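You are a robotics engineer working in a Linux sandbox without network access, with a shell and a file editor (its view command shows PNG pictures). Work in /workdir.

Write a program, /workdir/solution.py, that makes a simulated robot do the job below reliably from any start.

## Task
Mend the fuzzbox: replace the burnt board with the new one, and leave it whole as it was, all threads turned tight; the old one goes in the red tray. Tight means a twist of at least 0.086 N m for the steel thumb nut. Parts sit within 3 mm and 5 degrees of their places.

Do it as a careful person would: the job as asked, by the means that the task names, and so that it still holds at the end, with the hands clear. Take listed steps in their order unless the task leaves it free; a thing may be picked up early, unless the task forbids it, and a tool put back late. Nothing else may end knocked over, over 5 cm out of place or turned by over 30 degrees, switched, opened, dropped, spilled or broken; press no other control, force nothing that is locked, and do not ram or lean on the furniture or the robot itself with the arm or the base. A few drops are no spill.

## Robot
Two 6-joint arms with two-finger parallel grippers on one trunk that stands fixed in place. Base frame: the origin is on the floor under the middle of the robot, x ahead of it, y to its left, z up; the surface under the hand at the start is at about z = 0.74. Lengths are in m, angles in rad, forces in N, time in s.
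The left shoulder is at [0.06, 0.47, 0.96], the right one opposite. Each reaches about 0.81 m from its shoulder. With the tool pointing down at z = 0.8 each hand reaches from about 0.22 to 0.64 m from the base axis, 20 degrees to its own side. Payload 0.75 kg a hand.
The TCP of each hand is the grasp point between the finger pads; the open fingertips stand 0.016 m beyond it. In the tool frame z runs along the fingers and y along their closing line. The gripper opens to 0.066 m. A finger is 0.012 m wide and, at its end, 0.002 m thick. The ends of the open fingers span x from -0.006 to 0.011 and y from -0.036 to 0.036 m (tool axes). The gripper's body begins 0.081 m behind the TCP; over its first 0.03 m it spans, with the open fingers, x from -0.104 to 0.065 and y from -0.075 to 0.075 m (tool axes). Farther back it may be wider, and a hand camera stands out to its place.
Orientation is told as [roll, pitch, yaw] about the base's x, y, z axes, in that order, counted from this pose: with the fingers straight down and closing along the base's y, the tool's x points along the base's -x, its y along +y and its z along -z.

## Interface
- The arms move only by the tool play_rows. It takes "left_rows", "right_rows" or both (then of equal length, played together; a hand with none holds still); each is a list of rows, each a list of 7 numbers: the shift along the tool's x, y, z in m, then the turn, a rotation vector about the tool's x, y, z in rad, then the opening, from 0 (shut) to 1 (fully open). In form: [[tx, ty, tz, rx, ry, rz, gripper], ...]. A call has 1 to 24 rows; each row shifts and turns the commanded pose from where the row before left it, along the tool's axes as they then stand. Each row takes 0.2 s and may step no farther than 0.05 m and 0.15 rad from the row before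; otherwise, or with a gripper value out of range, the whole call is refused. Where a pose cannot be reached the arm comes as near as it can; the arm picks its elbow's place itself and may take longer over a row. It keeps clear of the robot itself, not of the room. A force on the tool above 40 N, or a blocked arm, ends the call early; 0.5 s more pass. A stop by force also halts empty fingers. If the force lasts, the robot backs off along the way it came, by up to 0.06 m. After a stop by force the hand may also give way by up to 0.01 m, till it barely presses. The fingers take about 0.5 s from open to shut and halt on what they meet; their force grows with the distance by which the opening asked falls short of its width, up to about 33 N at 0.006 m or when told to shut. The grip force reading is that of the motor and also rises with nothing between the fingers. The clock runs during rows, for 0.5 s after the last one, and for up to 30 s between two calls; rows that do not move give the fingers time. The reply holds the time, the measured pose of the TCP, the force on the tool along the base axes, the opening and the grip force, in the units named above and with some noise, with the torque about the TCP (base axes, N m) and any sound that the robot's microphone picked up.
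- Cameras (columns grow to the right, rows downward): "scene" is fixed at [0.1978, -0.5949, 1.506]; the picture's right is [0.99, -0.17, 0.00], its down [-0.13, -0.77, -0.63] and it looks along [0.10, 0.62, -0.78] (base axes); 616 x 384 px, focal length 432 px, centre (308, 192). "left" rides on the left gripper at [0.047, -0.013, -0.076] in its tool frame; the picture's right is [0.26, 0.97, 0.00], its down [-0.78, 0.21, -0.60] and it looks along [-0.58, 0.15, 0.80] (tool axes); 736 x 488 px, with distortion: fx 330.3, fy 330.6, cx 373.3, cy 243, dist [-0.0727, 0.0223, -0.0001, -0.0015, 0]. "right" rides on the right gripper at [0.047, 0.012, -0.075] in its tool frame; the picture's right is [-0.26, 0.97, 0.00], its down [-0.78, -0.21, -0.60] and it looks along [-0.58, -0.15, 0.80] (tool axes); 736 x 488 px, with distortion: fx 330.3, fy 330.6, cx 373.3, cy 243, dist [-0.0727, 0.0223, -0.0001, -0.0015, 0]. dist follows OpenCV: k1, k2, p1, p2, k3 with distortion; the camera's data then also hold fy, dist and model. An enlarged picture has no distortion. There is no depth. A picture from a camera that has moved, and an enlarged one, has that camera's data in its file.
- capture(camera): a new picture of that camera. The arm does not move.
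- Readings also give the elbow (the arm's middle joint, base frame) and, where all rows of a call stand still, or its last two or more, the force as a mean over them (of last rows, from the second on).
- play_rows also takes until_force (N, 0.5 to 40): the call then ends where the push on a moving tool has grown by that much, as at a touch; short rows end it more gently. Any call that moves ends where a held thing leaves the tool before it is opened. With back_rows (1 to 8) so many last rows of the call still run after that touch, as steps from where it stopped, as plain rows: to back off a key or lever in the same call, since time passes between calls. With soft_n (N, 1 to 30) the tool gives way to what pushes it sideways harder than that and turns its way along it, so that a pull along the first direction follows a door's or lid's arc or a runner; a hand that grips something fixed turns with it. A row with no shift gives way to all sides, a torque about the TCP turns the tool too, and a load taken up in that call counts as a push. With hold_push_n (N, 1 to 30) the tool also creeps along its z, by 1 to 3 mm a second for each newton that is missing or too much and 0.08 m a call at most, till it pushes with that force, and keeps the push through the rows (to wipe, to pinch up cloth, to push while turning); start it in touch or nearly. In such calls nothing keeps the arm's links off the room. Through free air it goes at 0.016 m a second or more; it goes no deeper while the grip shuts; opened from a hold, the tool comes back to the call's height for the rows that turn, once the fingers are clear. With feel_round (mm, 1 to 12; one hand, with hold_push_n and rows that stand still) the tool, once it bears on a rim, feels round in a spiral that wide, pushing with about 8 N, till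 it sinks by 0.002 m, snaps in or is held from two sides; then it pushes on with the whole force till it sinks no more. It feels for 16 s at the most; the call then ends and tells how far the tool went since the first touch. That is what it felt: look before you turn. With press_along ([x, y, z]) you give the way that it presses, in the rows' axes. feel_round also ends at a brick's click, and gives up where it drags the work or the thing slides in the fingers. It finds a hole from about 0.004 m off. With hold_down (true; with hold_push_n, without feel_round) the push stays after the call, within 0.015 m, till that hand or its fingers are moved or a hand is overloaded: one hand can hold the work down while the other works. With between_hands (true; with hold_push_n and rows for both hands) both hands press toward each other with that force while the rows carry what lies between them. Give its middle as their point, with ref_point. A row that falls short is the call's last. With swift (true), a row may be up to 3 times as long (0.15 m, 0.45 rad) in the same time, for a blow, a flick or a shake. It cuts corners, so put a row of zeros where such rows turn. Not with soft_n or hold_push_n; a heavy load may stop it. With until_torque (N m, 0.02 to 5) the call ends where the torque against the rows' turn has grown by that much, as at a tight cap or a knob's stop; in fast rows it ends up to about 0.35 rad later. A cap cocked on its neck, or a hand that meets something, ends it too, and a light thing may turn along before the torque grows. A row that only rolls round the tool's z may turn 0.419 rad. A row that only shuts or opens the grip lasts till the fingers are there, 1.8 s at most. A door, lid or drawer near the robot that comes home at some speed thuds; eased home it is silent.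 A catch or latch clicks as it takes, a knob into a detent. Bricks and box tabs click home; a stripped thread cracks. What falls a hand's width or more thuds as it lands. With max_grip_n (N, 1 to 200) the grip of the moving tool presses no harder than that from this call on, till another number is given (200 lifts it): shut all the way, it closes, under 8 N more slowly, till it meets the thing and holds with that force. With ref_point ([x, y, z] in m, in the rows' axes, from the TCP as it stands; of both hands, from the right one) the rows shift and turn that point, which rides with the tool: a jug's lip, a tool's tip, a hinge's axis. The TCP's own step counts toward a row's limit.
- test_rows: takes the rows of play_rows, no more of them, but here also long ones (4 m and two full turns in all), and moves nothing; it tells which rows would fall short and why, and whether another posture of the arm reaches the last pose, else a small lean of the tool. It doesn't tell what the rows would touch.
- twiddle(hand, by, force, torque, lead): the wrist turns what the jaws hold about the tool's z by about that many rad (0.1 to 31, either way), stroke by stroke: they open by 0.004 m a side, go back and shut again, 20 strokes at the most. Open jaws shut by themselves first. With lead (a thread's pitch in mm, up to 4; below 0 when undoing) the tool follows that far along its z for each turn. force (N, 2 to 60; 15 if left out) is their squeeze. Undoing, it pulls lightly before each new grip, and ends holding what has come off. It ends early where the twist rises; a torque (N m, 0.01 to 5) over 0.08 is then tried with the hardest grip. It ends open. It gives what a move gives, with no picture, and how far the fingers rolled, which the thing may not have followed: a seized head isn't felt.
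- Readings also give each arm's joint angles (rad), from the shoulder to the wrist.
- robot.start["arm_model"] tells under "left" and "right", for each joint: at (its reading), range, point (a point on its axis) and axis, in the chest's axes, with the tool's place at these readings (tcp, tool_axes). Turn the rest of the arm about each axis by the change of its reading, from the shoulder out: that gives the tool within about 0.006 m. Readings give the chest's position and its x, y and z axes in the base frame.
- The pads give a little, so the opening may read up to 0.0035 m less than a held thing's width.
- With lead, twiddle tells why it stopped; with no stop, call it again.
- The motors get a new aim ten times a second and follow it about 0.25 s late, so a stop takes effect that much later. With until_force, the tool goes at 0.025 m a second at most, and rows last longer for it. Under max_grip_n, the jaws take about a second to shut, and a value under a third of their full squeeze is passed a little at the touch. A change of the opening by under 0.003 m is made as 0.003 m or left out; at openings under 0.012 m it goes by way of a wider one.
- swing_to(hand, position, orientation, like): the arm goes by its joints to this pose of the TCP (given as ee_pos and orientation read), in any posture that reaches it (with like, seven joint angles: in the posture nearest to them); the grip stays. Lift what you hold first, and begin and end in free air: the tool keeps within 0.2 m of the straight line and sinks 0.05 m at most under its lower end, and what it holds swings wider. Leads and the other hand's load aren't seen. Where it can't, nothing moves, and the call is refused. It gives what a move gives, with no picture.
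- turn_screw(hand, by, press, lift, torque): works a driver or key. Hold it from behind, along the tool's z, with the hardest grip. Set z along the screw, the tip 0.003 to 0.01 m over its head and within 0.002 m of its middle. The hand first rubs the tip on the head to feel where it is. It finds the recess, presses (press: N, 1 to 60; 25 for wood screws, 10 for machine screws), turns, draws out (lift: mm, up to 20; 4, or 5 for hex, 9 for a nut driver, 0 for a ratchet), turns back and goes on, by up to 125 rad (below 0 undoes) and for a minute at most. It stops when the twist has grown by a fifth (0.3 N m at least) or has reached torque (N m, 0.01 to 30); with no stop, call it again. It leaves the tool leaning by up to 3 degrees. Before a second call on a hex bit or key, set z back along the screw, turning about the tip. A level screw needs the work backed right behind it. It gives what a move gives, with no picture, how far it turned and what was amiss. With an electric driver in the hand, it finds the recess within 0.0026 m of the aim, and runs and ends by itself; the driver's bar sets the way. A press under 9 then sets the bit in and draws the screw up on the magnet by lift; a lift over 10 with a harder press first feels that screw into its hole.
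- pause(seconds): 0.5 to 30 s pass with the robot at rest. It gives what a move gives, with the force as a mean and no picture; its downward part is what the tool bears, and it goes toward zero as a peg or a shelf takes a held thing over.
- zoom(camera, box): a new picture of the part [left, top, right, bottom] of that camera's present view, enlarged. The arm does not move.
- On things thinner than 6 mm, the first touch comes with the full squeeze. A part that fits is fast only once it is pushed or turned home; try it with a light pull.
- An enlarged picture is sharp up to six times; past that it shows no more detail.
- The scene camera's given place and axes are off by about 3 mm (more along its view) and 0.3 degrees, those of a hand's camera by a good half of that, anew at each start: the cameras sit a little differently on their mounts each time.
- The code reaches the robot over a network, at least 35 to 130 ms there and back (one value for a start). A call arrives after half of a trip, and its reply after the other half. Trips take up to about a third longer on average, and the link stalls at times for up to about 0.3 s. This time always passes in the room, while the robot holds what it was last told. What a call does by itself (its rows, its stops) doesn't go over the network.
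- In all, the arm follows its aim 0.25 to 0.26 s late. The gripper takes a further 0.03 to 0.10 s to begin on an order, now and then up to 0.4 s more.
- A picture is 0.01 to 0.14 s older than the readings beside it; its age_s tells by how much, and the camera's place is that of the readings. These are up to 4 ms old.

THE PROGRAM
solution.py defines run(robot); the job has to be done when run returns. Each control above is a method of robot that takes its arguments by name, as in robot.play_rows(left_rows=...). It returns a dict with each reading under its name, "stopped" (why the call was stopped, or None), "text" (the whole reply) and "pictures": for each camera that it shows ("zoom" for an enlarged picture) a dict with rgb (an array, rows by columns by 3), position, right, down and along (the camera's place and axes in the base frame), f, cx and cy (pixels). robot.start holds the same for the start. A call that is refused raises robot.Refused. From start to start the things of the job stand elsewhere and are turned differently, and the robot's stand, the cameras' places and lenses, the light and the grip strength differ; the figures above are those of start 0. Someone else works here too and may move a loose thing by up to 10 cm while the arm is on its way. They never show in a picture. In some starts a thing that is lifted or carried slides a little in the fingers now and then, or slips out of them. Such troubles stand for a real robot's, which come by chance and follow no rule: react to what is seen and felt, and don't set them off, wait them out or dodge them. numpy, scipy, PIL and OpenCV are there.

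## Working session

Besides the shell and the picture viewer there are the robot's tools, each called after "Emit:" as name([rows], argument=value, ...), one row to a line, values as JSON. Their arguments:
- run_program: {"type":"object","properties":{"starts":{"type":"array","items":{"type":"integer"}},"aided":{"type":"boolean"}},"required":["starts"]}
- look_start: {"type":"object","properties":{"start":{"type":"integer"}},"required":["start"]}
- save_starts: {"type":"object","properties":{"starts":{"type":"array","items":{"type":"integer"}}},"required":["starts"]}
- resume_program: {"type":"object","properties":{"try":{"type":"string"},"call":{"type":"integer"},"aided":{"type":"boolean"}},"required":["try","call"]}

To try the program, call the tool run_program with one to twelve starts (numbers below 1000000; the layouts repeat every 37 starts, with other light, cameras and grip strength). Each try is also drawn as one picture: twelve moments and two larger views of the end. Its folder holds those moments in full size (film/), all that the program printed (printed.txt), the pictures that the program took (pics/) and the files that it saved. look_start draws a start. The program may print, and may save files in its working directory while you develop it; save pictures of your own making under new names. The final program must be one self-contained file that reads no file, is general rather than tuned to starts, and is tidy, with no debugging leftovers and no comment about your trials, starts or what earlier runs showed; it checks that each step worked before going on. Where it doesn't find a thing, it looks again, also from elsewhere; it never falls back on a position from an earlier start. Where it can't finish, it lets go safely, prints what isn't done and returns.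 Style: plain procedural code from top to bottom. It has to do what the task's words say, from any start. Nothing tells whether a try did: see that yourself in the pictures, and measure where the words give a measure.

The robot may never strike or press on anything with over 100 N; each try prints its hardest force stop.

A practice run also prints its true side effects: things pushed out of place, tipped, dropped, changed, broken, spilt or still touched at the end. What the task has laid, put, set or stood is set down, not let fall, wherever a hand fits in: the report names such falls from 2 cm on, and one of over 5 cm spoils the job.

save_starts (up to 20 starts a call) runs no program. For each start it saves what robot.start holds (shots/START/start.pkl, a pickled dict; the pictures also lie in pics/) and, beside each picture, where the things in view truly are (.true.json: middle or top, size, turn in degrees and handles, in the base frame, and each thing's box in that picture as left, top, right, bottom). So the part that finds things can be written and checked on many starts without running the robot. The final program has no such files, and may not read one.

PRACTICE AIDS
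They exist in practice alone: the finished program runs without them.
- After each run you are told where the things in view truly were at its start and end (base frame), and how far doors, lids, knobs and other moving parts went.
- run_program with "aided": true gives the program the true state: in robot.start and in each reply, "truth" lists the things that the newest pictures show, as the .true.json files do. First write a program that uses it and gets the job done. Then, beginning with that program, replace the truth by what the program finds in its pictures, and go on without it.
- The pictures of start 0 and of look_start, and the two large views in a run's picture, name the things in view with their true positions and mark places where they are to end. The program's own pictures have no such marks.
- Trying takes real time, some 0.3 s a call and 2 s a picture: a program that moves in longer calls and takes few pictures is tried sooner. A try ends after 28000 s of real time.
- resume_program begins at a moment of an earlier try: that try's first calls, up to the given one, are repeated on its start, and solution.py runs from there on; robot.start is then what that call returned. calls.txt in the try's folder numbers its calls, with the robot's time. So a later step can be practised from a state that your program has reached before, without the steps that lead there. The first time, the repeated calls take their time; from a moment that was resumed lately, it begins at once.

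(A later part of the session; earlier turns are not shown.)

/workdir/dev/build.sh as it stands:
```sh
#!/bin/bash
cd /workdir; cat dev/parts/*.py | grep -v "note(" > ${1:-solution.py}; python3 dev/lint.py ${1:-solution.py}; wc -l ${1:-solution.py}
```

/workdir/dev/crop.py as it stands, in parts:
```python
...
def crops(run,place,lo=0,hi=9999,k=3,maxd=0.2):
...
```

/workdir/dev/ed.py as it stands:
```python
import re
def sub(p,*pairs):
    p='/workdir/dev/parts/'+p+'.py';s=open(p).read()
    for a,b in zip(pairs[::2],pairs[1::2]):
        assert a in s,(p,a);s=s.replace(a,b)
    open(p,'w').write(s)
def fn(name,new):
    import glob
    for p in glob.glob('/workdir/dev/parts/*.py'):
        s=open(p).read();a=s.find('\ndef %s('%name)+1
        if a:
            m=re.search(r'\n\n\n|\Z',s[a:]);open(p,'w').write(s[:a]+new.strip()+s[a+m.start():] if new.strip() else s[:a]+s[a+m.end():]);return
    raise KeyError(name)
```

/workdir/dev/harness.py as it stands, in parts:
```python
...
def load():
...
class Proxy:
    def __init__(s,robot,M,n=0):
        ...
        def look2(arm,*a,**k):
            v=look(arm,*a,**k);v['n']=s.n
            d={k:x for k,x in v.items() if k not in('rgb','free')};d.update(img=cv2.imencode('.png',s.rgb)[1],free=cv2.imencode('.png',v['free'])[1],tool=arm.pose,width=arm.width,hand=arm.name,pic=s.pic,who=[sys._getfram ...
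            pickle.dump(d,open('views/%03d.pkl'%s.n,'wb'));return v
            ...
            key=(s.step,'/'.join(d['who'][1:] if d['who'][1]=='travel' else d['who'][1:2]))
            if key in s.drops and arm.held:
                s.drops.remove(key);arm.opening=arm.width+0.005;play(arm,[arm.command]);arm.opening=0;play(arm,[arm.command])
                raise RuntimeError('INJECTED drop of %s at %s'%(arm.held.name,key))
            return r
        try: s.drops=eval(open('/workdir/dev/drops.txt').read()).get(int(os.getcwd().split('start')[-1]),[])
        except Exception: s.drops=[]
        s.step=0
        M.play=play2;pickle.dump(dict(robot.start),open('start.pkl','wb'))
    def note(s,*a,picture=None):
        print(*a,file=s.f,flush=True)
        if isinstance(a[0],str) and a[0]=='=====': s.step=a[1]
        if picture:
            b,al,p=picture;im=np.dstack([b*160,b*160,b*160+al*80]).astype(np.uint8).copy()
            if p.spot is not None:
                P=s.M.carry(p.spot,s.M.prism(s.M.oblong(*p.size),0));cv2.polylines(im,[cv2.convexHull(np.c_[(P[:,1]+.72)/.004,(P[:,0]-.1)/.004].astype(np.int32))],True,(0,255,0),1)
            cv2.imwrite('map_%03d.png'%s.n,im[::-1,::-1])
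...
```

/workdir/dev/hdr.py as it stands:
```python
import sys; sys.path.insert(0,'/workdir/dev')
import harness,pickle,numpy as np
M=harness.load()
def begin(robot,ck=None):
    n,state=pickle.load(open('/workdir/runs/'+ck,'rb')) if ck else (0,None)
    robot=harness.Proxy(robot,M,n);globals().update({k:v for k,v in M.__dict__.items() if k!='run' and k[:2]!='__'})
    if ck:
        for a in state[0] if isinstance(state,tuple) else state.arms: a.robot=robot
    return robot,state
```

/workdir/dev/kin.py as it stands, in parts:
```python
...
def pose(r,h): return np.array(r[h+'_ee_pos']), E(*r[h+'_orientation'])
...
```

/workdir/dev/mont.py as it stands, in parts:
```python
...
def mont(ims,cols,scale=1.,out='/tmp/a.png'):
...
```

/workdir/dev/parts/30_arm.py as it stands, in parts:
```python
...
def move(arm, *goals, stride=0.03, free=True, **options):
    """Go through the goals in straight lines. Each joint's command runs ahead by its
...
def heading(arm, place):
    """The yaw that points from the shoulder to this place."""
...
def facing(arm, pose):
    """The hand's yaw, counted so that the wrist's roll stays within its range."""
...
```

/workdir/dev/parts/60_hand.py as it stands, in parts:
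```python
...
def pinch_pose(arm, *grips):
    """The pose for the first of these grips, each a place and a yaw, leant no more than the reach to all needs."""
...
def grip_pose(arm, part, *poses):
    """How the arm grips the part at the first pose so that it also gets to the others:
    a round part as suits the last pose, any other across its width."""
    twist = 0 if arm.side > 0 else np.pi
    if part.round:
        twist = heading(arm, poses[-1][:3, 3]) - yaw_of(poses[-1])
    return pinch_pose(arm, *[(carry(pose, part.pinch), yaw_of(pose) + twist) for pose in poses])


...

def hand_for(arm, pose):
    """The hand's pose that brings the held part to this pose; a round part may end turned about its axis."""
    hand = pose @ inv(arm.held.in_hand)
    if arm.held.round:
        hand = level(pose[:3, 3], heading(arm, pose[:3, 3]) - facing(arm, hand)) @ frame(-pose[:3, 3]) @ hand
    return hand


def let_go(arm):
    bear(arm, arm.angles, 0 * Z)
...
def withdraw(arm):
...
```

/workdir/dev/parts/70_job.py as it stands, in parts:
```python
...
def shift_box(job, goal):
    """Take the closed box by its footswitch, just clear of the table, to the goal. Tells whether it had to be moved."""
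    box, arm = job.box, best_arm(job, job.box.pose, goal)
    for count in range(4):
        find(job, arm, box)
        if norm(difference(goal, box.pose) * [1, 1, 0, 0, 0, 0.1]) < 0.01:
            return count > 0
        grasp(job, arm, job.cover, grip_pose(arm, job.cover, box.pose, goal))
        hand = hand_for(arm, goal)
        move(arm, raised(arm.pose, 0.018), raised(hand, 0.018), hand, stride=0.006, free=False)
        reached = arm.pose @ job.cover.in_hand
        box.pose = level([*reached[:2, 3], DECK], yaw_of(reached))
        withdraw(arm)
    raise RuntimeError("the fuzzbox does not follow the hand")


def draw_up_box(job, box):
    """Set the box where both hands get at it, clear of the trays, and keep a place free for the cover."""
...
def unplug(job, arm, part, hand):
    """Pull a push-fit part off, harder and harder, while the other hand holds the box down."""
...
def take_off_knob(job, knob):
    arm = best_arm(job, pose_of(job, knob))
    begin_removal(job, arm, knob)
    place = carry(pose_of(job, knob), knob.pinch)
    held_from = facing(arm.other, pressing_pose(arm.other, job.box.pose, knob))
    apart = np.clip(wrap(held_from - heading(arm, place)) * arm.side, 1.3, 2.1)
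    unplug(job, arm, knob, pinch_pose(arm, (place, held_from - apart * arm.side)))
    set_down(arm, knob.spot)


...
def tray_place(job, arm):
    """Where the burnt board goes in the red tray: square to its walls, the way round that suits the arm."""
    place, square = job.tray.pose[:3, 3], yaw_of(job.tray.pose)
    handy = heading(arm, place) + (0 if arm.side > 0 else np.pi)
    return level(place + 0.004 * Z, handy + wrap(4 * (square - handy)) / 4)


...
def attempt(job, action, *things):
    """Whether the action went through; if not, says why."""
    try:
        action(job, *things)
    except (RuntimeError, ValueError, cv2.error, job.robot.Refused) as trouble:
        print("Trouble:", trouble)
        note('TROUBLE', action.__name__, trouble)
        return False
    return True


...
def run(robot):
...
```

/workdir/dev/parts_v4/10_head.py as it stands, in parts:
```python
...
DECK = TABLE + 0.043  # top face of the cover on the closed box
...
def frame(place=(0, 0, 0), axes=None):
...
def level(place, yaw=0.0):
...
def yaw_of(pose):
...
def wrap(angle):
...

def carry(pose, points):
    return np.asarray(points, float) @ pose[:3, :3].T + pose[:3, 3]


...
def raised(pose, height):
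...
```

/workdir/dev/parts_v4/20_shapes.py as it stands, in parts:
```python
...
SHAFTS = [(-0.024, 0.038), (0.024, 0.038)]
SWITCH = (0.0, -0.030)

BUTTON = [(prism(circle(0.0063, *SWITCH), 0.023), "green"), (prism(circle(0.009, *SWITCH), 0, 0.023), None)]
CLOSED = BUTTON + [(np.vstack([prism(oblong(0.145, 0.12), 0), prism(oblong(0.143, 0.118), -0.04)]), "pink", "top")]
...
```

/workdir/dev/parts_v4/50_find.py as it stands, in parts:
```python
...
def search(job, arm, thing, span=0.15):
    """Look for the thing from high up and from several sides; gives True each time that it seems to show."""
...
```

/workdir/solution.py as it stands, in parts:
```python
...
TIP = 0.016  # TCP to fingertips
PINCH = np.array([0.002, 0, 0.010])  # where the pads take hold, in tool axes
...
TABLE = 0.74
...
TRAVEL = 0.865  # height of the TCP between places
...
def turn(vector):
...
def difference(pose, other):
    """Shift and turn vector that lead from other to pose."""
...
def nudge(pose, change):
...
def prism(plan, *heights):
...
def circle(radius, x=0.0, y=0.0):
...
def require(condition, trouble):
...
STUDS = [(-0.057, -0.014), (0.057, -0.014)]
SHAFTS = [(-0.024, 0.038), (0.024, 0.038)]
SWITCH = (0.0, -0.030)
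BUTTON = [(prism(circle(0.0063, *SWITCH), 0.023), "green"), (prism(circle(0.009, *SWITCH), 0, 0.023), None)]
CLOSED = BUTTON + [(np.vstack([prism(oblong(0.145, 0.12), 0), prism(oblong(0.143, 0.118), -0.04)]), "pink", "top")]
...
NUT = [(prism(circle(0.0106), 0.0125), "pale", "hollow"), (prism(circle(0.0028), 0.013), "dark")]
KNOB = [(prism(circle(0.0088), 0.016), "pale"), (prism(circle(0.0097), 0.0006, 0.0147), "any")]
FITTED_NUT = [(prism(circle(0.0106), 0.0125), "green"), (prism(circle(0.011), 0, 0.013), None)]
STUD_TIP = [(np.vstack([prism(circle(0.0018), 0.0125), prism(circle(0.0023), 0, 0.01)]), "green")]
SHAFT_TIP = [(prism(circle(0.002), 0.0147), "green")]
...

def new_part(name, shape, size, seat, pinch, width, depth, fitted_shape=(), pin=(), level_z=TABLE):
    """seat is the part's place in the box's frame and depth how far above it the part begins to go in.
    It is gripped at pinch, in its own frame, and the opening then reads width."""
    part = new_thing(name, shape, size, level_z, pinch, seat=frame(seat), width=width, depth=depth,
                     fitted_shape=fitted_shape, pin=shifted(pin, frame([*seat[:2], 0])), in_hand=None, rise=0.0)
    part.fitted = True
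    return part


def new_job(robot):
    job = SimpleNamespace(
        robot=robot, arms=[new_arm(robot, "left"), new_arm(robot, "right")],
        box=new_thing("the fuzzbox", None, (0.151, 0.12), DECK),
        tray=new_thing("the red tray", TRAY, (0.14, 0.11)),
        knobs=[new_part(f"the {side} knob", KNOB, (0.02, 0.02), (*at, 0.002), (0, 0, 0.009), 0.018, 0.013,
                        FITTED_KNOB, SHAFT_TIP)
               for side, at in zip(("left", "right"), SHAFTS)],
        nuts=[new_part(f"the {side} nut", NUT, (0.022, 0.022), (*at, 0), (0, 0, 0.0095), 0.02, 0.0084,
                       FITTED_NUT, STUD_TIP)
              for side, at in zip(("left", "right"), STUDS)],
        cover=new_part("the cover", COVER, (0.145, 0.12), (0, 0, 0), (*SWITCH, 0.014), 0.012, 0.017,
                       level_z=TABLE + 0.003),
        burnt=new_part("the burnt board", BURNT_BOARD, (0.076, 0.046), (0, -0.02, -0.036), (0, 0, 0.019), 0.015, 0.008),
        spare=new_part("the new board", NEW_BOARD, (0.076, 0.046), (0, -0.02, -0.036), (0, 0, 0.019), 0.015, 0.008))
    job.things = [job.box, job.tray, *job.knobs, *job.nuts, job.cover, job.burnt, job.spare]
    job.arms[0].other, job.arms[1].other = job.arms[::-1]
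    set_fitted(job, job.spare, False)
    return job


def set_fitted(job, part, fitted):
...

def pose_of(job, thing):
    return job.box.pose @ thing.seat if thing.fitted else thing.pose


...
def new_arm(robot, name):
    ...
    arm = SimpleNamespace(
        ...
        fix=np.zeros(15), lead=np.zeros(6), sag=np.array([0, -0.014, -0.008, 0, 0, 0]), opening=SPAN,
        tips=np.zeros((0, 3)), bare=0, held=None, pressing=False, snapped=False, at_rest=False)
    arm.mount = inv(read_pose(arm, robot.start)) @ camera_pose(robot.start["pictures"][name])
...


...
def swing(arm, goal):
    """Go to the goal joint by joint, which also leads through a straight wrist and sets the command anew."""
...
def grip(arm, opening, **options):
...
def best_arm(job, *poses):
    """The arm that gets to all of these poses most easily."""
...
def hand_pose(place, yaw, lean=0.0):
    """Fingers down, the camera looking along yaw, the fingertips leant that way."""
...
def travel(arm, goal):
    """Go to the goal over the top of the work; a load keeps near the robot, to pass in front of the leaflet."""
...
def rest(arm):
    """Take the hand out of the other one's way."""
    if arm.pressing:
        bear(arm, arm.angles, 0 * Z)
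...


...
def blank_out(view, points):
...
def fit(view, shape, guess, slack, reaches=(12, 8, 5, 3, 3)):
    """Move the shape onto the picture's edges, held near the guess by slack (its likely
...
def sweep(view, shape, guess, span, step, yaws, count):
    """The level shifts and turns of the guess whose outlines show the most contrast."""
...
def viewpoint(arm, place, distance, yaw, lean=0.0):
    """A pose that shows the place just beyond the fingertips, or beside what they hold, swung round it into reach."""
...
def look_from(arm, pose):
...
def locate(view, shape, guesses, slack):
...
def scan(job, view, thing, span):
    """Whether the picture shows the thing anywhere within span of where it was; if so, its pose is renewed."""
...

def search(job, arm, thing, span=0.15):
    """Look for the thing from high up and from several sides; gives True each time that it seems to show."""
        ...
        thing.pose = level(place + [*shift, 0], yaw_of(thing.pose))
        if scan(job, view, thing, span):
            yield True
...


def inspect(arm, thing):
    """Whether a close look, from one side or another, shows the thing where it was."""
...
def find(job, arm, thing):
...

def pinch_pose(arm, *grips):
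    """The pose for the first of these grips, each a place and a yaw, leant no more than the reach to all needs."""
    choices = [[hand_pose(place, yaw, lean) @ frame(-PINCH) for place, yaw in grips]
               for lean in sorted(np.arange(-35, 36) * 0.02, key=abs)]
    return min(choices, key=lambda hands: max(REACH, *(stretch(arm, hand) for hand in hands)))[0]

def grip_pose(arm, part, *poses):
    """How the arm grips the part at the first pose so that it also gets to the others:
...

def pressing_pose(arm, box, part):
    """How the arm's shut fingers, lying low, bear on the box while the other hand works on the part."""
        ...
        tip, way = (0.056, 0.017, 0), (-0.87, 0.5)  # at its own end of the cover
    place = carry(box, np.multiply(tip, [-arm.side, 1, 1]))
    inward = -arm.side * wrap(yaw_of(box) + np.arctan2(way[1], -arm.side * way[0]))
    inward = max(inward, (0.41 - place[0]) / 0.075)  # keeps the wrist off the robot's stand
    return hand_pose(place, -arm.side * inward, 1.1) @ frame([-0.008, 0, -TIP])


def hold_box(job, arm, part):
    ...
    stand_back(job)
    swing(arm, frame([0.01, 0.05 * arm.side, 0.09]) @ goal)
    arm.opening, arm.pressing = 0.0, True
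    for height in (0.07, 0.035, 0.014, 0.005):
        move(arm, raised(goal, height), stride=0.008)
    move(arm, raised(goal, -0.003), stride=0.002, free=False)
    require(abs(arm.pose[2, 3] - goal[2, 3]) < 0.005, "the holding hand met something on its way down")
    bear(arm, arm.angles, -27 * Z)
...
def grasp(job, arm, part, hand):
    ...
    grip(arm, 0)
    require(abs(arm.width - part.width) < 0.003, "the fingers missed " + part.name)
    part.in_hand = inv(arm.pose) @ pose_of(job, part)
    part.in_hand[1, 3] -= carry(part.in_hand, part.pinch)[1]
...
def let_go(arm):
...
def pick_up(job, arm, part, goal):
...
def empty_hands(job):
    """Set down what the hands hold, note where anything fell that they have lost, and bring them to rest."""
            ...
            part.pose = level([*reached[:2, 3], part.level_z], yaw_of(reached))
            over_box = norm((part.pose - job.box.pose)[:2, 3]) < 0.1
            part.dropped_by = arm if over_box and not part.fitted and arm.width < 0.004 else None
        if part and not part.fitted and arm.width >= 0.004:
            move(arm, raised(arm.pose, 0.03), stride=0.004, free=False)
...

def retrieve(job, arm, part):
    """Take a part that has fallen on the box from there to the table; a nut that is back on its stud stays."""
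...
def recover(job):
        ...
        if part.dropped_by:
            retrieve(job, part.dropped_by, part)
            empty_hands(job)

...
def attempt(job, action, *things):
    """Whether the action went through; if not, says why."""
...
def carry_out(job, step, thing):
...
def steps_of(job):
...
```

```bash
cd /workdir/dev; PYTHONPATH=. python3 - <<'E'
from ed import *
sub('20_shapes','SWITCH = (0.0, -0.030)\n','SWITCH = (0.0, -0.030)\nFLATS = 0.06 + np.arange(12) * np.pi / 6  # yaws at which the pads meet the flats of a knob, and so don\'t turn it\n')
sub('10_head','''def carry(pose''','''def nearest_angle(angles, wanted):
    return min(angles, key=lambda angle: abs(wrap(angle - wanted)))


def carry(pose''')
sub('60_hand','twist = heading(arm, poses[-1][:3, 3]) - yaw_of(poses[-1])','twist = nearest_angle(FLATS, heading(arm, poses[-1][:3, 3]) - yaw_of(poses[-1]))')
fn('hand_for','''
def hand_for(arm, pose):
    """The hand's pose that brings the held part to this pose; a round part ends turned if the wrist needs that."""
    hand = pose @ inv(arm.held.in_hand)
    aside = heading(arm, pose[:3, 3]) - facing(arm, hand)
    if arm.held.round and abs(aside) > 0.4:
        hand = level(pose[:3, 3], aside) @ frame(-pose[:3, 3]) @ hand
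    return hand
''')
sub('70_job','''    apart = np.clip(wrap(held_from - heading(arm, place)) * arm.side, 1.3, 2.1)
    unplug(job, arm, knob, pinch_pose(arm, (place, held_from - apart * arm.side)))''','''    yaws = [yaw for yaw in yaw_of(job.box.pose) + FLATS if 1.3 < wrap(held_from - yaw) * arm.side < 2.1]
    unplug(job, arm, knob, pinch_pose(arm, (place, nearest_angle(yaws, heading(arm, place)))))''',
'''    return level(place + 0.004 * Z, handy + wrap(4 * (square - handy)) / 4)''','''    return level(place + 0.004 * Z, nearest_angle(square + np.arange(4) * np.pi / 2, handy))''',
'''        hand = hand_for(arm, goal)
        move(arm, raised(arm.pose, 0.018), raised(hand, 0.018), hand, stride=0.006, free=False)
        reached = arm.pose @ job.cover.in_hand
        box.pose = level([*reached[:2, 3], DECK], yaw_of(reached))
        withdraw(arm)
''','''        hand = hand_for(arm, goal)
        try:
            move(arm, raised(arm.pose, 0.018), raised(hand, 0.018), hand, stride=0.006, free=False)
        finally:  # wherever the hand has stopped, the box is lowered before it is let go
            move(arm, raised(arm.pose, hand[2, 3] - arm.pose[2, 3]), stride=0.004, free=False)
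            reached = arm.pose @ job.cover.in_hand
            box.pose = level([*reached[:2, 3], DECK], yaw_of(reached))
            withdraw(arm)
''','except (RuntimeError, ValueError, cv2.error, job.robot.Refused) as trouble:','except Exception as trouble:')
E
cat crop.py; grep -h "truth.*\(nut\|knob\)" ../runs/039_*/log.txt | awk '$NF>20' | head -20; python3 - <<'E'
import json,glob
f=glob.glob('/workdir/shots/*/pics/*scene.true.json')[0]
for t in json.load(open(f)) if isinstance(json.load(open(f)),list) else json.load(open(f))['things']:
    if 'nut' in t['name'] or 'knob' in t['name']: print(t)
E
```

```text
"""crop.py run:n:x,y,z ... -> /tmp/a.png crops round a world point"""
import sys;sys.path.insert(0,'/workdir/dev')
from harness import *;from mont import mont
M=load()
def crops(run,place,lo=0,hi=9999,k=3,maxd=0.2):
    run=os.path.basename(sorted(glob.glob('/workdir/runs/'+run+'*'))[-1]);c=[]
    for f in glob.glob(f'/workdir/runs/{run}/views/*.pkl'):
        n=int(os.path.basename(f)[:-4])
        if not lo<=n<=hi: continue
        d=pickle.load(open(f,'rb'));u=M.project(d,np.array(place));dist=np.linalg.norm(d['pose'][:3,3]-place)
        if 50<u[0]<686 and 50<u[1]<438 and cv2.imdecode(d['free'],0)[int(u[1]),int(u[0])]: c.append((dist,n,u))
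    out=[]
    for dist,n,u in sorted(c,key=lambda t:t[0])[:k]:
        v=getview(M,run,n);r=int(9/dist);im=cv2.getRectSubPix(v['rgb'],(2*r,2*r),tuple(map(float,u)))[:,:,::-1]
        im=cv2.resize(im,(240,240),interpolation=cv2.INTER_CUBIC).clip(0,255).astype(np.uint8)
        cv2.putText(im,'%s %d %.2f'%(run[-7:],n,dist),(3,14),0,.45,(0,255,255),1);out.append(im)
    return out
   truth steel thumb nut [0.295, -0.058, 0.746] 141.0 180
   truth steel thumb nut [0.294, -0.062, 0.764] 140.0 179
   truth steel thumb nut [0.324, -0.072, 0.749] 151.0 37
   truth cream pedal knob [0.441, 0.207, 0.768] -163.0 90
   truth cream pedal knob [0.443, 0.207, 0.758] -163.0 90
   truth cream pedal knob [0.444, 0.206, 0.752] -162.0 90
   truth cream pedal knob [0.434, 0.202, 0.771] -173.0 90
   truth cream pedal knob [0.433, 0.203, 0.757] -173.0 90
   truth steel thumb nut [0.309, -0.109, 0.75] 139.0 90
   truth steel thumb nut [0.296, -0.102, 0.75] 151.0 90
   truth steel thumb nut [0.303, -0.078, 0.75] 5.0 90
{'name': 'steel thumb nut', 'centre': [0.366, 0.126, 0.789], 'size': [0.022, 0.022, 0.013], 'yaw': -103.0, 'tilt': 0, 'foot_top_z': [0.783, 0.796], 'box': [284, 225, 297, 236]}
{'name': 'steel thumb nut', 'centre': [0.34, 0.015, 0.789], 'size': [0.022, 0.022, 0.013], 'yaw': -103.0, 'tilt': 0, 'foot_top_z': [0.783, 0.796], 'box': [316, 201, 328, 211]}
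{'name': 'cream pedal knob', 'centre': [0.409, 0.082, 0.793], 'size': [0.02, 0.02, 0.016], 'yaw': -103.0, 'tilt': 0, 'foot_top_z': [0.785, 0.801], 'box': [270, 209, 281, 222]}
{'name': 'cream pedal knob', 'centre': [0.398, 0.035, 0.793], 'size': [0.02, 0.02, 0.016], 'yaw': -103.0, 'tilt': 0, 'foot_top_z': [0.785, 0.801], 'box': [284, 200, 295, 211]}
```

```bash
cd /workdir/dev; grep -c "FLATS\|nearest_angle" parts/*.py; grep -n "finally\|except Exception" parts/70_job.py; ./build.sh /tmp/sol.py; cat > /tmp/t.py <<'E'
import sys;sys.path.insert(0,'/workdir/dev')
from crop import *
import subprocess
print(subprocess.run("grep -n 'INJECTED' /workdir/runs/039_*/printed.txt | cut -c15-140",shell=True,capture_output=True,text=True).stdout)
print(open('/workdir/dev/mont.py').read())
E
python3 /tmp/t.py
```

```text
parts/10_head.py:1
parts/20_shapes.py:1
parts/30_arm.py:0
parts/40_vis.py:0
parts/50_find.py:0
parts/60_hand.py:1
parts/70_job.py:3
25:        finally:  # wherever the hand has stopped, the box is lowered before it is let go
319:    except Exception as trouble:
unused ['run']
long []
1325 /tmp/sol.py
039_start30/printed.txt:1:Trouble: INJECTED drop of the left knob at (2, 'lift_off')
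039_start30/printed.txt:2:Trouble: INJECTED drop of the cover at (6, 'lift_off')
039_start30/printed.txt:3:Trouble: INJECTED drop of the new board at (9, 'pick_up')
039_start30/printed.txt:4:Trouble: INJECTED drop of the left knob at (15, 'travel/lower_in')
039_start31/printed.txt:1:Trouble: INJECTED drop of the left nut at (4, 'lift_off')
039_start31/printed.txt:2:Trouble: INJECTED drop of the burnt board at (7, 'lift_off')
039_start33/printed.txt:1:Trouble: INJECTED drop of the right knob at (3, 'lift_off')
039_start33/printed.txt:2:Trouble: INJECTED drop of the right nut at (5, 'lift_off')
039_start33/printed.txt:3:Trouble: INJECTED drop of the cover at (10, 'travel/lower_in')
039_start33/printed.txt:6:Trouble: INJECTED drop of the right nut at (13, 'pick_up')
039_start34/printed.txt:1:Trouble: INJECTED drop of the cover at (6, 'lift_off')
039_start34/printed.txt:2:Trouble: INJECTED drop of the burnt board at (8, 'travel/set_down')
039_start34/printed.txt:3:Trouble: INJECTED drop of the left nut at (11, 'travel/lower_in')
039_start35/printed.txt:1:Trouble: INJECTED drop of the left knob at (2, 'travel/set_down')
039_start35/printed.txt:2:Trouble: INJECTED drop of the burnt board at (7, 'lift_off')
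039_start35/printed.txt:3:Trouble: INJECTED drop of the new board at (9, 'travel/lower_in')
039_start35/printed.txt:4:Trouble: INJECTED drop of the right nut at (13, 'travel/lower_in')
039_start36/printed.txt:1:Trouble: INJECTED drop of the left nut at (4, 'travel/set_down')
039_start36/printed.txt:2:Trouble: INJECTED drop of the right nut at (5, 'lift_off')
039_start36/printed.txt:3:Trouble: INJECTED drop of the cover at (6, 'travel/set_down')

import sys,cv2,numpy as np
def mont(ims,cols,scale=1.,out='/tmp/a.png'):
    ims=[cv2.imread(i) if isinstance(i,str) else i for i in ims]
    ims=[cv2.resize(i,None,fx=scale,fy=scale,interpolation=cv2.INTER_AREA if scale<1 else cv2.INTER_CUBIC) for i in ims]
    H=max(i.shape[0] for i in ims);W=max(i.shape[1] for i in ims)
    rows=-(-len(ims)//cols)
    M=np.zeros((rows*H,cols*W,3),np.uint8)
    for k,i in enumerate(ims): M[k//cols*H:k//cols*H+i.shape[0],k%cols*W:k%cols*W+i.shape[1]]=i
    cv2.imwrite(out,M)
if __name__=='__main__': mont(sys.argv[3:],int(sys.argv[1]),float(sys.argv[2]))
```

```bash
cd /workdir/dev; grep "truth.*\(nut\|knob\)" ../runs/039_*/log.txt | awk '$NF>20' | cut -c9-100; cat > /tmp/t.py <<'E'
import sys;sys.path.insert(0,'/workdir/dev')
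from crop import *
import subprocess,re
ims=[]
for l in subprocess.run(r"grep 'truth.*\(nut\|knob\)' /workdir/runs/039_*/log.txt | awk '$NF>20'",shell=True,capture_output=True,text=True).stdout.splitlines():
    run=l.split('/')[3];p=eval(re.search(r'\[.*\]',l).group())
    if p[2]<0.753: ims+=crops(run,np.array(p),k=3,maxd=.3)
mont(ims,6)
E
python3 /tmp/t.py
```

```text
039_start24/log.txt:   truth steel thumb nut [0.295, -0.058, 0.746] 141.0 180
039_start24/log.txt:   truth steel thumb nut [0.294, -0.062, 0.764] 140.0 179
039_start33/log.txt:   truth steel thumb nut [0.324, -0.072, 0.749] 151.0 37
039_start33/log.txt:   truth cream pedal knob [0.441, 0.207, 0.768] -163.0 90
039_start33/log.txt:   truth cream pedal knob [0.443, 0.207, 0.758] -163.0 90
039_start33/log.txt:   truth cream pedal knob [0.444, 0.206, 0.752] -162.0 90
039_start33/log.txt:   truth cream pedal knob [0.434, 0.202, 0.771] -173.0 90
039_start33/log.txt:   truth cream pedal knob [0.433, 0.203, 0.757] -173.0 90
039_start33/log.txt:   truth steel thumb nut [0.309, -0.109, 0.75] 139.0 90
039_start33/log.txt:   truth steel thumb nut [0.296, -0.102, 0.75] 151.0 90
039_start36/log.txt:   truth steel thumb nut [0.303, -0.078, 0.75] 5.0 90
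```

View /tmp/a.png

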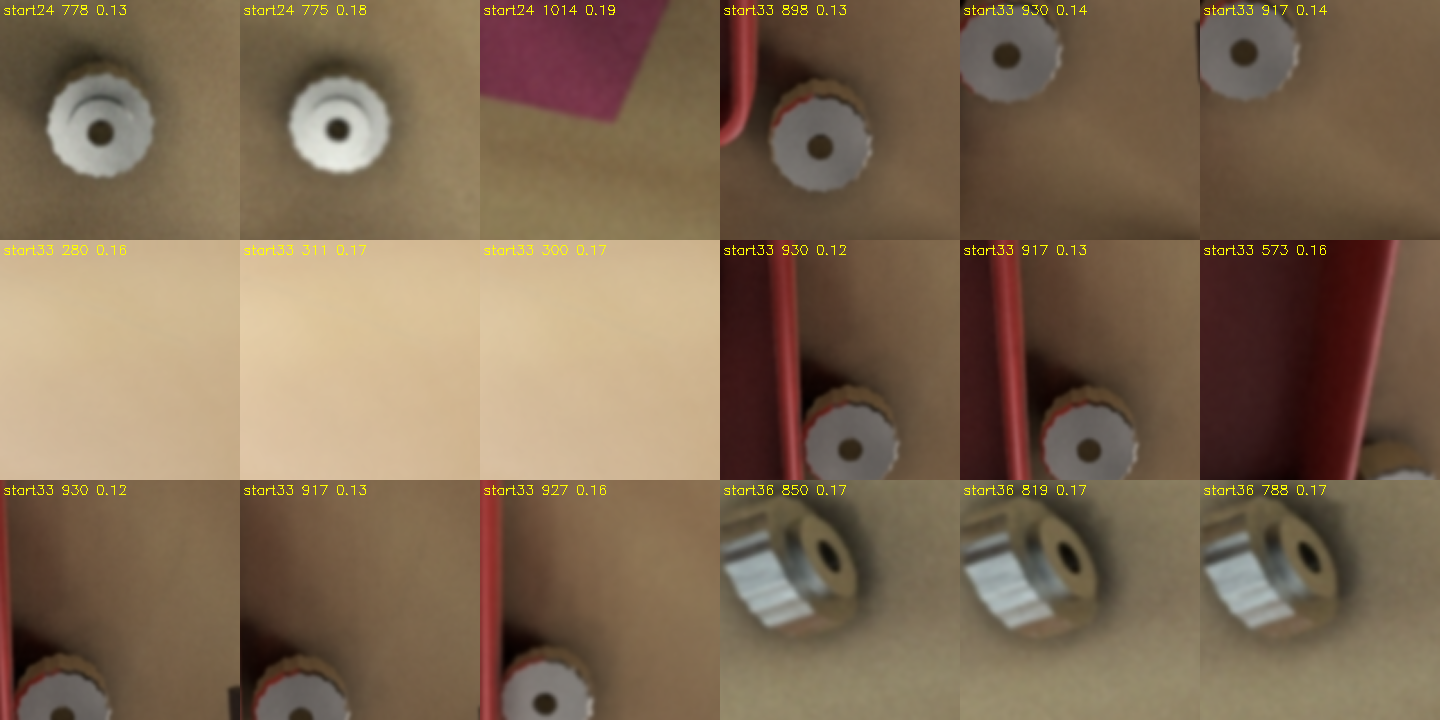

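```bash
cd /workdir/dev; cp -r parts parts_v5; PYTHONPATH=. python3 - <<'E'
from ed import *
sub('20_shapes','''FITTED_NUT = ''','''ON_ITS_SIDE = frame(axes=turn(np.pi / 2 * Y))
LYING_NUT = [(carry(raised(ON_ITS_SIDE, 0.0105), prism(circle(0.0108)[12:21], -0.0048, 0.0048)), "pale")]
LYING_KNOB = [(carry(raised(ON_ITS_SIDE, 0.0095), prism(circle(0.0097), -0.0075, 0.0075)), "pale")]
UPTURNED_HOLE = [(prism(circle(0.0028), 0.016), "dark")]  # what shows above the rim of either if it is upside down
FITTED_NUT = ''',
'''pin=(), level_z=TABLE):''','''pin=(), lying_shape=(), level_z=TABLE):''',
'''in_hand=None, rise=0.0)
''','''in_hand=None, rise=0.0,
                     standing_shape=shape, lying_shape=lying_shape)
''','FITTED_KNOB, SHAFT_TIP)','FITTED_KNOB, SHAFT_TIP, LYING_KNOB)','FITTED_NUT, STUD_TIP)','FITTED_NUT, STUD_TIP, LYING_NUT)',
'''def pose_of(''','''def over_box(job, pose, margin=0.0):
    return (np.abs((inv(job.box.pose) @ pose)[:2, 3]) < np.array(job.cover.size) / 2 + margin).all()


def pose_of(''')
sub('50_find','def search(job, arm, thing, span=0.15):','''def scan_fallen(job, view, part, span):
    """The same for a knob or nut that has fallen: it may stand or lie on its side, on the cover or on the table."""
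    blank_out(view, carry(job.box.pose, BUTTON[-1][0]))
    for other in job.knobs + job.nuts:
        if other is not part:
            blank_out(view, carry(pose_of(job, other), other.fitted_shape[-1][0]))
    beside = dict(view, free=view["free"].copy())
    blank_out(beside, carry(job.box.pose, CLOSED[-1][0]))
    place, best = part.pose[:2, 3], 0.5
    for shown, height in ((view, DECK), (beside, TABLE)):
        for shape, yaws in ((part.standing_shape, [0.0]), (part.lying_shape, np.arange(12) * np.pi / 12)):
            guesses = [guess for guess in sweep(shown, shape, level([*place, height]), span, 0.0025, yaws, 8)
                       if over_box(job, guess) == (height == DECK)]
            pose, support = locate(shown, shape, guesses, [0.01, 0.01, 0.001, 0.004, 0.004, 0.3])
            if support > best:
                best, part.shape, part.pose = support, shape, level([*pose[:2, 3], height], yaw_of(pose))
    return best > 0.5


def search(job, arm, thing, span=0.15, shows=scan):''','''        if scan(job, view, thing, span):''','''        if shows(job, view, thing, span):''')
sub('60_hand','''    place = carry(box, np.multiply(tip, [-arm.side, 1, 1]))
    inward = -arm.side * wrap(yaw_of(box) + np.arctan2(way[1], -arm.side * way[0]))
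    inward = max(inward, (0.41 - place[0]) / 0.075)  # keeps the wrist off the robot's stand
    return hand_pose(place, -arm.side * inward, 1.1) @ frame([-0.008, 0, -TIP])
''','''    return low_pose(arm, box, tip, way)
''','''def pressing_pose(''','''def low_pose(arm, box, tip, way):
    """The fingers lying low, their tip and the way they point given in the box's frame, mirrored for the left hand."""
    place = carry(box, np.multiply(tip, [-arm.side, 1, 1]))
    inward = -arm.side * wrap(yaw_of(box) + np.arctan2(way[1], -arm.side * way[0]))
    inward = max(inward, (0.41 - place[0]) / 0.075)  # keeps the wrist off the robot's stand
    return hand_pose(place, -arm.side * inward, 1.1) @ frame([-0.008, 0, -TIP])


def come_in_low(arm, goal):
    swing(arm, frame([0.01, 0.05 * arm.side, 0.09]) @ goal)
    arm.opening, arm.lying_low = 0.0, True
    for height in (0.07, 0.035, 0.014, 0.005):
        move(arm, raised(goal, height), stride=0.008)
    move(arm, raised(goal, -0.003), stride=0.002, free=False)


def pressing_pose(''','''    swing(arm, frame([0.01, 0.05 * arm.side, 0.09]) @ goal)
    arm.opening, arm.pressing = 0.0, True
    for height in (0.07, 0.035, 0.014, 0.005):
        move(arm, raised(goal, height), stride=0.008)
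    move(arm, raised(goal, -0.003), stride=0.002, free=False)
''','''    come_in_low(arm, goal)
''','''def pinch_pose(arm, *grips):
    """The pose for the first of these grips, each a place and a yaw, leant no more than the reach to all needs."""''',
'''def pinch_pose(arm, *grips, wanted=0.0):
    """The pose for the first of these grips, each a place and a yaw, leant as near as wanted as all can be reached."""''',
'key=abs)]','key=lambda lean: abs(lean - wanted))]',
'''    require(abs(arm.width - part.width) < 0.003, "the fingers missed " + part.name)
    part.in_hand''','''    require(abs(arm.width - part.width) < (0.013 if part.shape is part.lying_shape else 0.003),
            "the fingers missed " + part.name)
    part.in_hand''')
import glob
for f in glob.glob('parts/*.py'):
    s=open(f).read();s=s.replace('.pressing','.lying_low').replace('pressing=False','lying_low=False');open(f,'w').write(s)
sub('70_job','''            over_box = norm((part.pose - job.box.pose)[:2, 3]) < 0.1
            part.dropped_by = arm if over_box and not part.fitted and arm.width < 0.004 else None
''','''            if not part.fitted and arm.width < 0.004 and (part.round or over_box(job, part.pose, 0.03)):
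                part.dropped_by = arm
''','''            retrieve(job, part.dropped_by, part)
            empty_hands(job)''','''            retrieve = retrieve_small_part if part.round else retrieve_large_part
            retrieve(job, part.dropped_by, part)
            part.dropped_by = None
            empty_hands(job)''')
fn('retrieve','''
def retrieve_large_part(job, arm, part):
    """Take hold of the cover or a board if it has fallen on the box."""
    part.pose[2, 3] = (job.box.pose @ part.seat)[2, 3]
    if inspect(arm, part) or any(inspect(arm, part) for _ in search(job, arm, part, 0.1)):
        grasp(job, arm, part, grip_pose(arm, part, part.pose))
    else:
        part.pose[2, 3] = part.level_z


def nearest_obstacle(job, pose):
    """The yaw and distance from a fallen part to the box's wall or, on the cover, to what stands nearest."""
    place, half = (inv(job.box.pose) @ pose)[:2, 3], np.array(job.cover.size) / 2
    obstacles = np.array(STUDS + SHAFTS + [SWITCH] if over_box(job, pose) else [np.clip(place, -half, half)])
    way = min(obstacles - place, key=norm)
    return yaw_of(job.box.pose) + np.arctan2(way[1], way[0]), norm(way)


def inspect_fallen(job, arm, part):
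    """A close, slanting picture of the fallen part, or None if it doesn't show there."""
    place = part.pose[:3, 3]
    aside = np.clip(wrap(nearest_obstacle(job, part.pose)[0] - heading(arm, place)), -0.9, 0.9)
    view = look_from(arm, viewpoint(arm, place, max(0.075, DECK + 0.07 - place[2]), heading(arm, place) + aside, 0.05))
    return view if scan_fallen(job, view, part, 0.04) else None


def retrieve_small_part(job, arm, part):
    """Take hold of a fallen knob or nut, tipping it over on the middle of the cover until it is
    the right way up. A nut that has fallen back on its stud stays there."""
    find(job, arm, job.box)
    for _ in range(6):
        views = (inspect_fallen(job, arm, part) for _ in search(job, arm, part, 0.15, scan_fallen))
        view = inspect_fallen(job, arm, part) or next(filter(None, views), None)
        require(view, part.name + " was not found")
        seat, tipping = job.box.pose @ part.seat, low_pose(arm, job.box.pose, (0, 0.007, 0.003), (-0.94, 0.33))
        lying = part.shape is part.lying_shape
        upright = not lying and fit(view, UPTURNED_HOLE, part.pose, [1e-4] * 6, [3])[1] < 0.4
        note('LIE', part.name, 'lying' if lying else 'upright' if upright else 'upturned', part.pose[:3, 3], yaw_of(part.pose))
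        if upright and norm((part.pose - seat)[:2, 3]) < 0.007:
            if part.shape is NUT:
                return set_fitted(job, part, True)
            part.pose = raised(seat, part.depth / 2)
            return grasp(job, arm, part, grip_pose(arm, part, part.pose))

        # The hand leans back to grip and forward to let go; a part on its side is gripped across its axis.
        place, (yaw, room) = carry(part.pose, part.pinch), nearest_obstacle(job, part.pose)
        if lying:
            yaw = nearest_angle(yaw_of(part.pose) + np.arange(4 if room < 0.027 else 1) * np.pi / 2, yaw)
        leans_back = over_box(job, part.pose) and not upright
        handy = facing(arm, tipping) if lying else heading(arm, place) + 1.4 * arm.side * leans_back
        hand = pinch_pose(arm, (place, nearest_angle([yaw, yaw + np.pi], handy)), wanted=-0.36 * leans_back)
        grasp(job, arm, part, hand)
        if upright:
            return
        move(arm, raised(arm.pose, TRAVEL + 0.02 - arm.pose[2, 3]), stride=0.008, free=False)
        come_in_low(arm, tipping)
        part.pose = level([*carry(arm.pose, PINCH)[:2], DECK])
        let_go(arm)
        rest(arm)
    raise RuntimeError(part.name + " does not stand upright")
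''')
E
./build.sh /tmp/sol.py
python3 - <<'E'
s=open('/workdir/dev/harness.py').read()
s=s.replace("tool=arm.pose,width","truth=s.truth,tool=arm.pose,width")
s=s.replace("""        if isinstance(a[0],str) and a[0]=='=====': s.step=a[1]
""","""        if isinstance(a[0],str) and a[0]=='=====': s.step=a[1]
        if isinstance(a[0],str) and a[0]=='LIE' and s.truth:
            T=[t for t in s.truth if a[1].split()[-1] in t['name'] and 'centre' in t]
            if T: t=min(T,key=lambda t:np.linalg.norm(np.array(t['centre'])-a[3]));print('   LIE truth',t['centre'],t.get('tilt'),file=s.f,flush=True)
""")
s=s.replace("        M.play=play2;","""        if hasattr(M,'scan_fallen'):
            sf=M.scan_fallen
            def sf2(job,view,part,span):
                pickle.dump(dict(n=view['n'],span=span,part=part.name,pose=part.pose.copy(),box=job.box.pose,others={o.name:(o.fitted,M.pose_of(job,o)) for o in job.knobs+job.nuts}),open('fallen.pkl','ab'))
                return sf(job,view,part,span)
            M.scan_fallen=sf2
        M.play=play2;""")
open('/workdir/dev/harness.py','w').write(s)
E
cat > xdrop.py <<'E'
def run(robot):
    import traceback,os
    robot,_=begin(robot)
    start=int(os.getcwd().split('start')[-1]);rng=np.random.default_rng(start)
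    try:
        job=new_job(robot);S=steps_of(job);side=start%2
        for k in (0,1,2+side,4+side):
            note('=====',k);assert carry_out(job,*S[k][:2])
        parts=[job.knobs[side],job.nuts[side]]
        for count in range(10):
            if not parts or robot.n>1000: break
            part=parts[count%len(parts)];note('=====',20+count,part.name)
            seat=job.box.pose@part.seat;arm=best_arm(job,part.pose,seat)
            if not attempt(job,lambda j:pick_up(job,arm,part,seat)):
                attempt(job,recover);continue
            a,b=arm.pose,hand_for(arm,seat);u=min(1,rng.uniform(0.2,1.1))
            p=nudge(a,difference(b,a)*u);p[2,3]=TRAVEL-rng.uniform(0,0.02);p[:2,3]+=rng.normal(0,0.01,2)
            travel(arm,p@frame(axes=turn(rng.uniform(-0.3,0.3)*X+rng.uniform(-0.3,0)*Y)))
            grip(arm,arm.width+0.005);grip(arm,0);n0=robot.n
            ok=any(attempt(job,recover) for _ in range(3))
            if ok and not part.fitted:
                attempt(job,lambda j:find(job,arm,part))
                t=min([t for t in robot.truth if part.name.split()[-1] in t['name'] and 'centre' in t] or [dict(centre=[0,0,0],tilt=-1)],key=lambda t:norm(np.array(t['centre'])-part.pose[:3,3]))
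                ok=t['tilt'] in(0,1,2) and norm(np.array(t['centre'])[:2]-part.pose[:2,3])<0.01
            note('RESULT',part.name,ok,'fitted' if part.fitted else '',n0,robot.n)
            if not ok or part.fitted:
                parts.remove(part);part.dropped_by=None;attempt(job,finish)
        attempt(job,finish)
    except Exception: note(traceback.format_exc());print('CRASH')
E
cat hdr.py xdrop.py > ../solution.py
```

```text
unused ['run']
long []
1409 /tmp/sol.py
```

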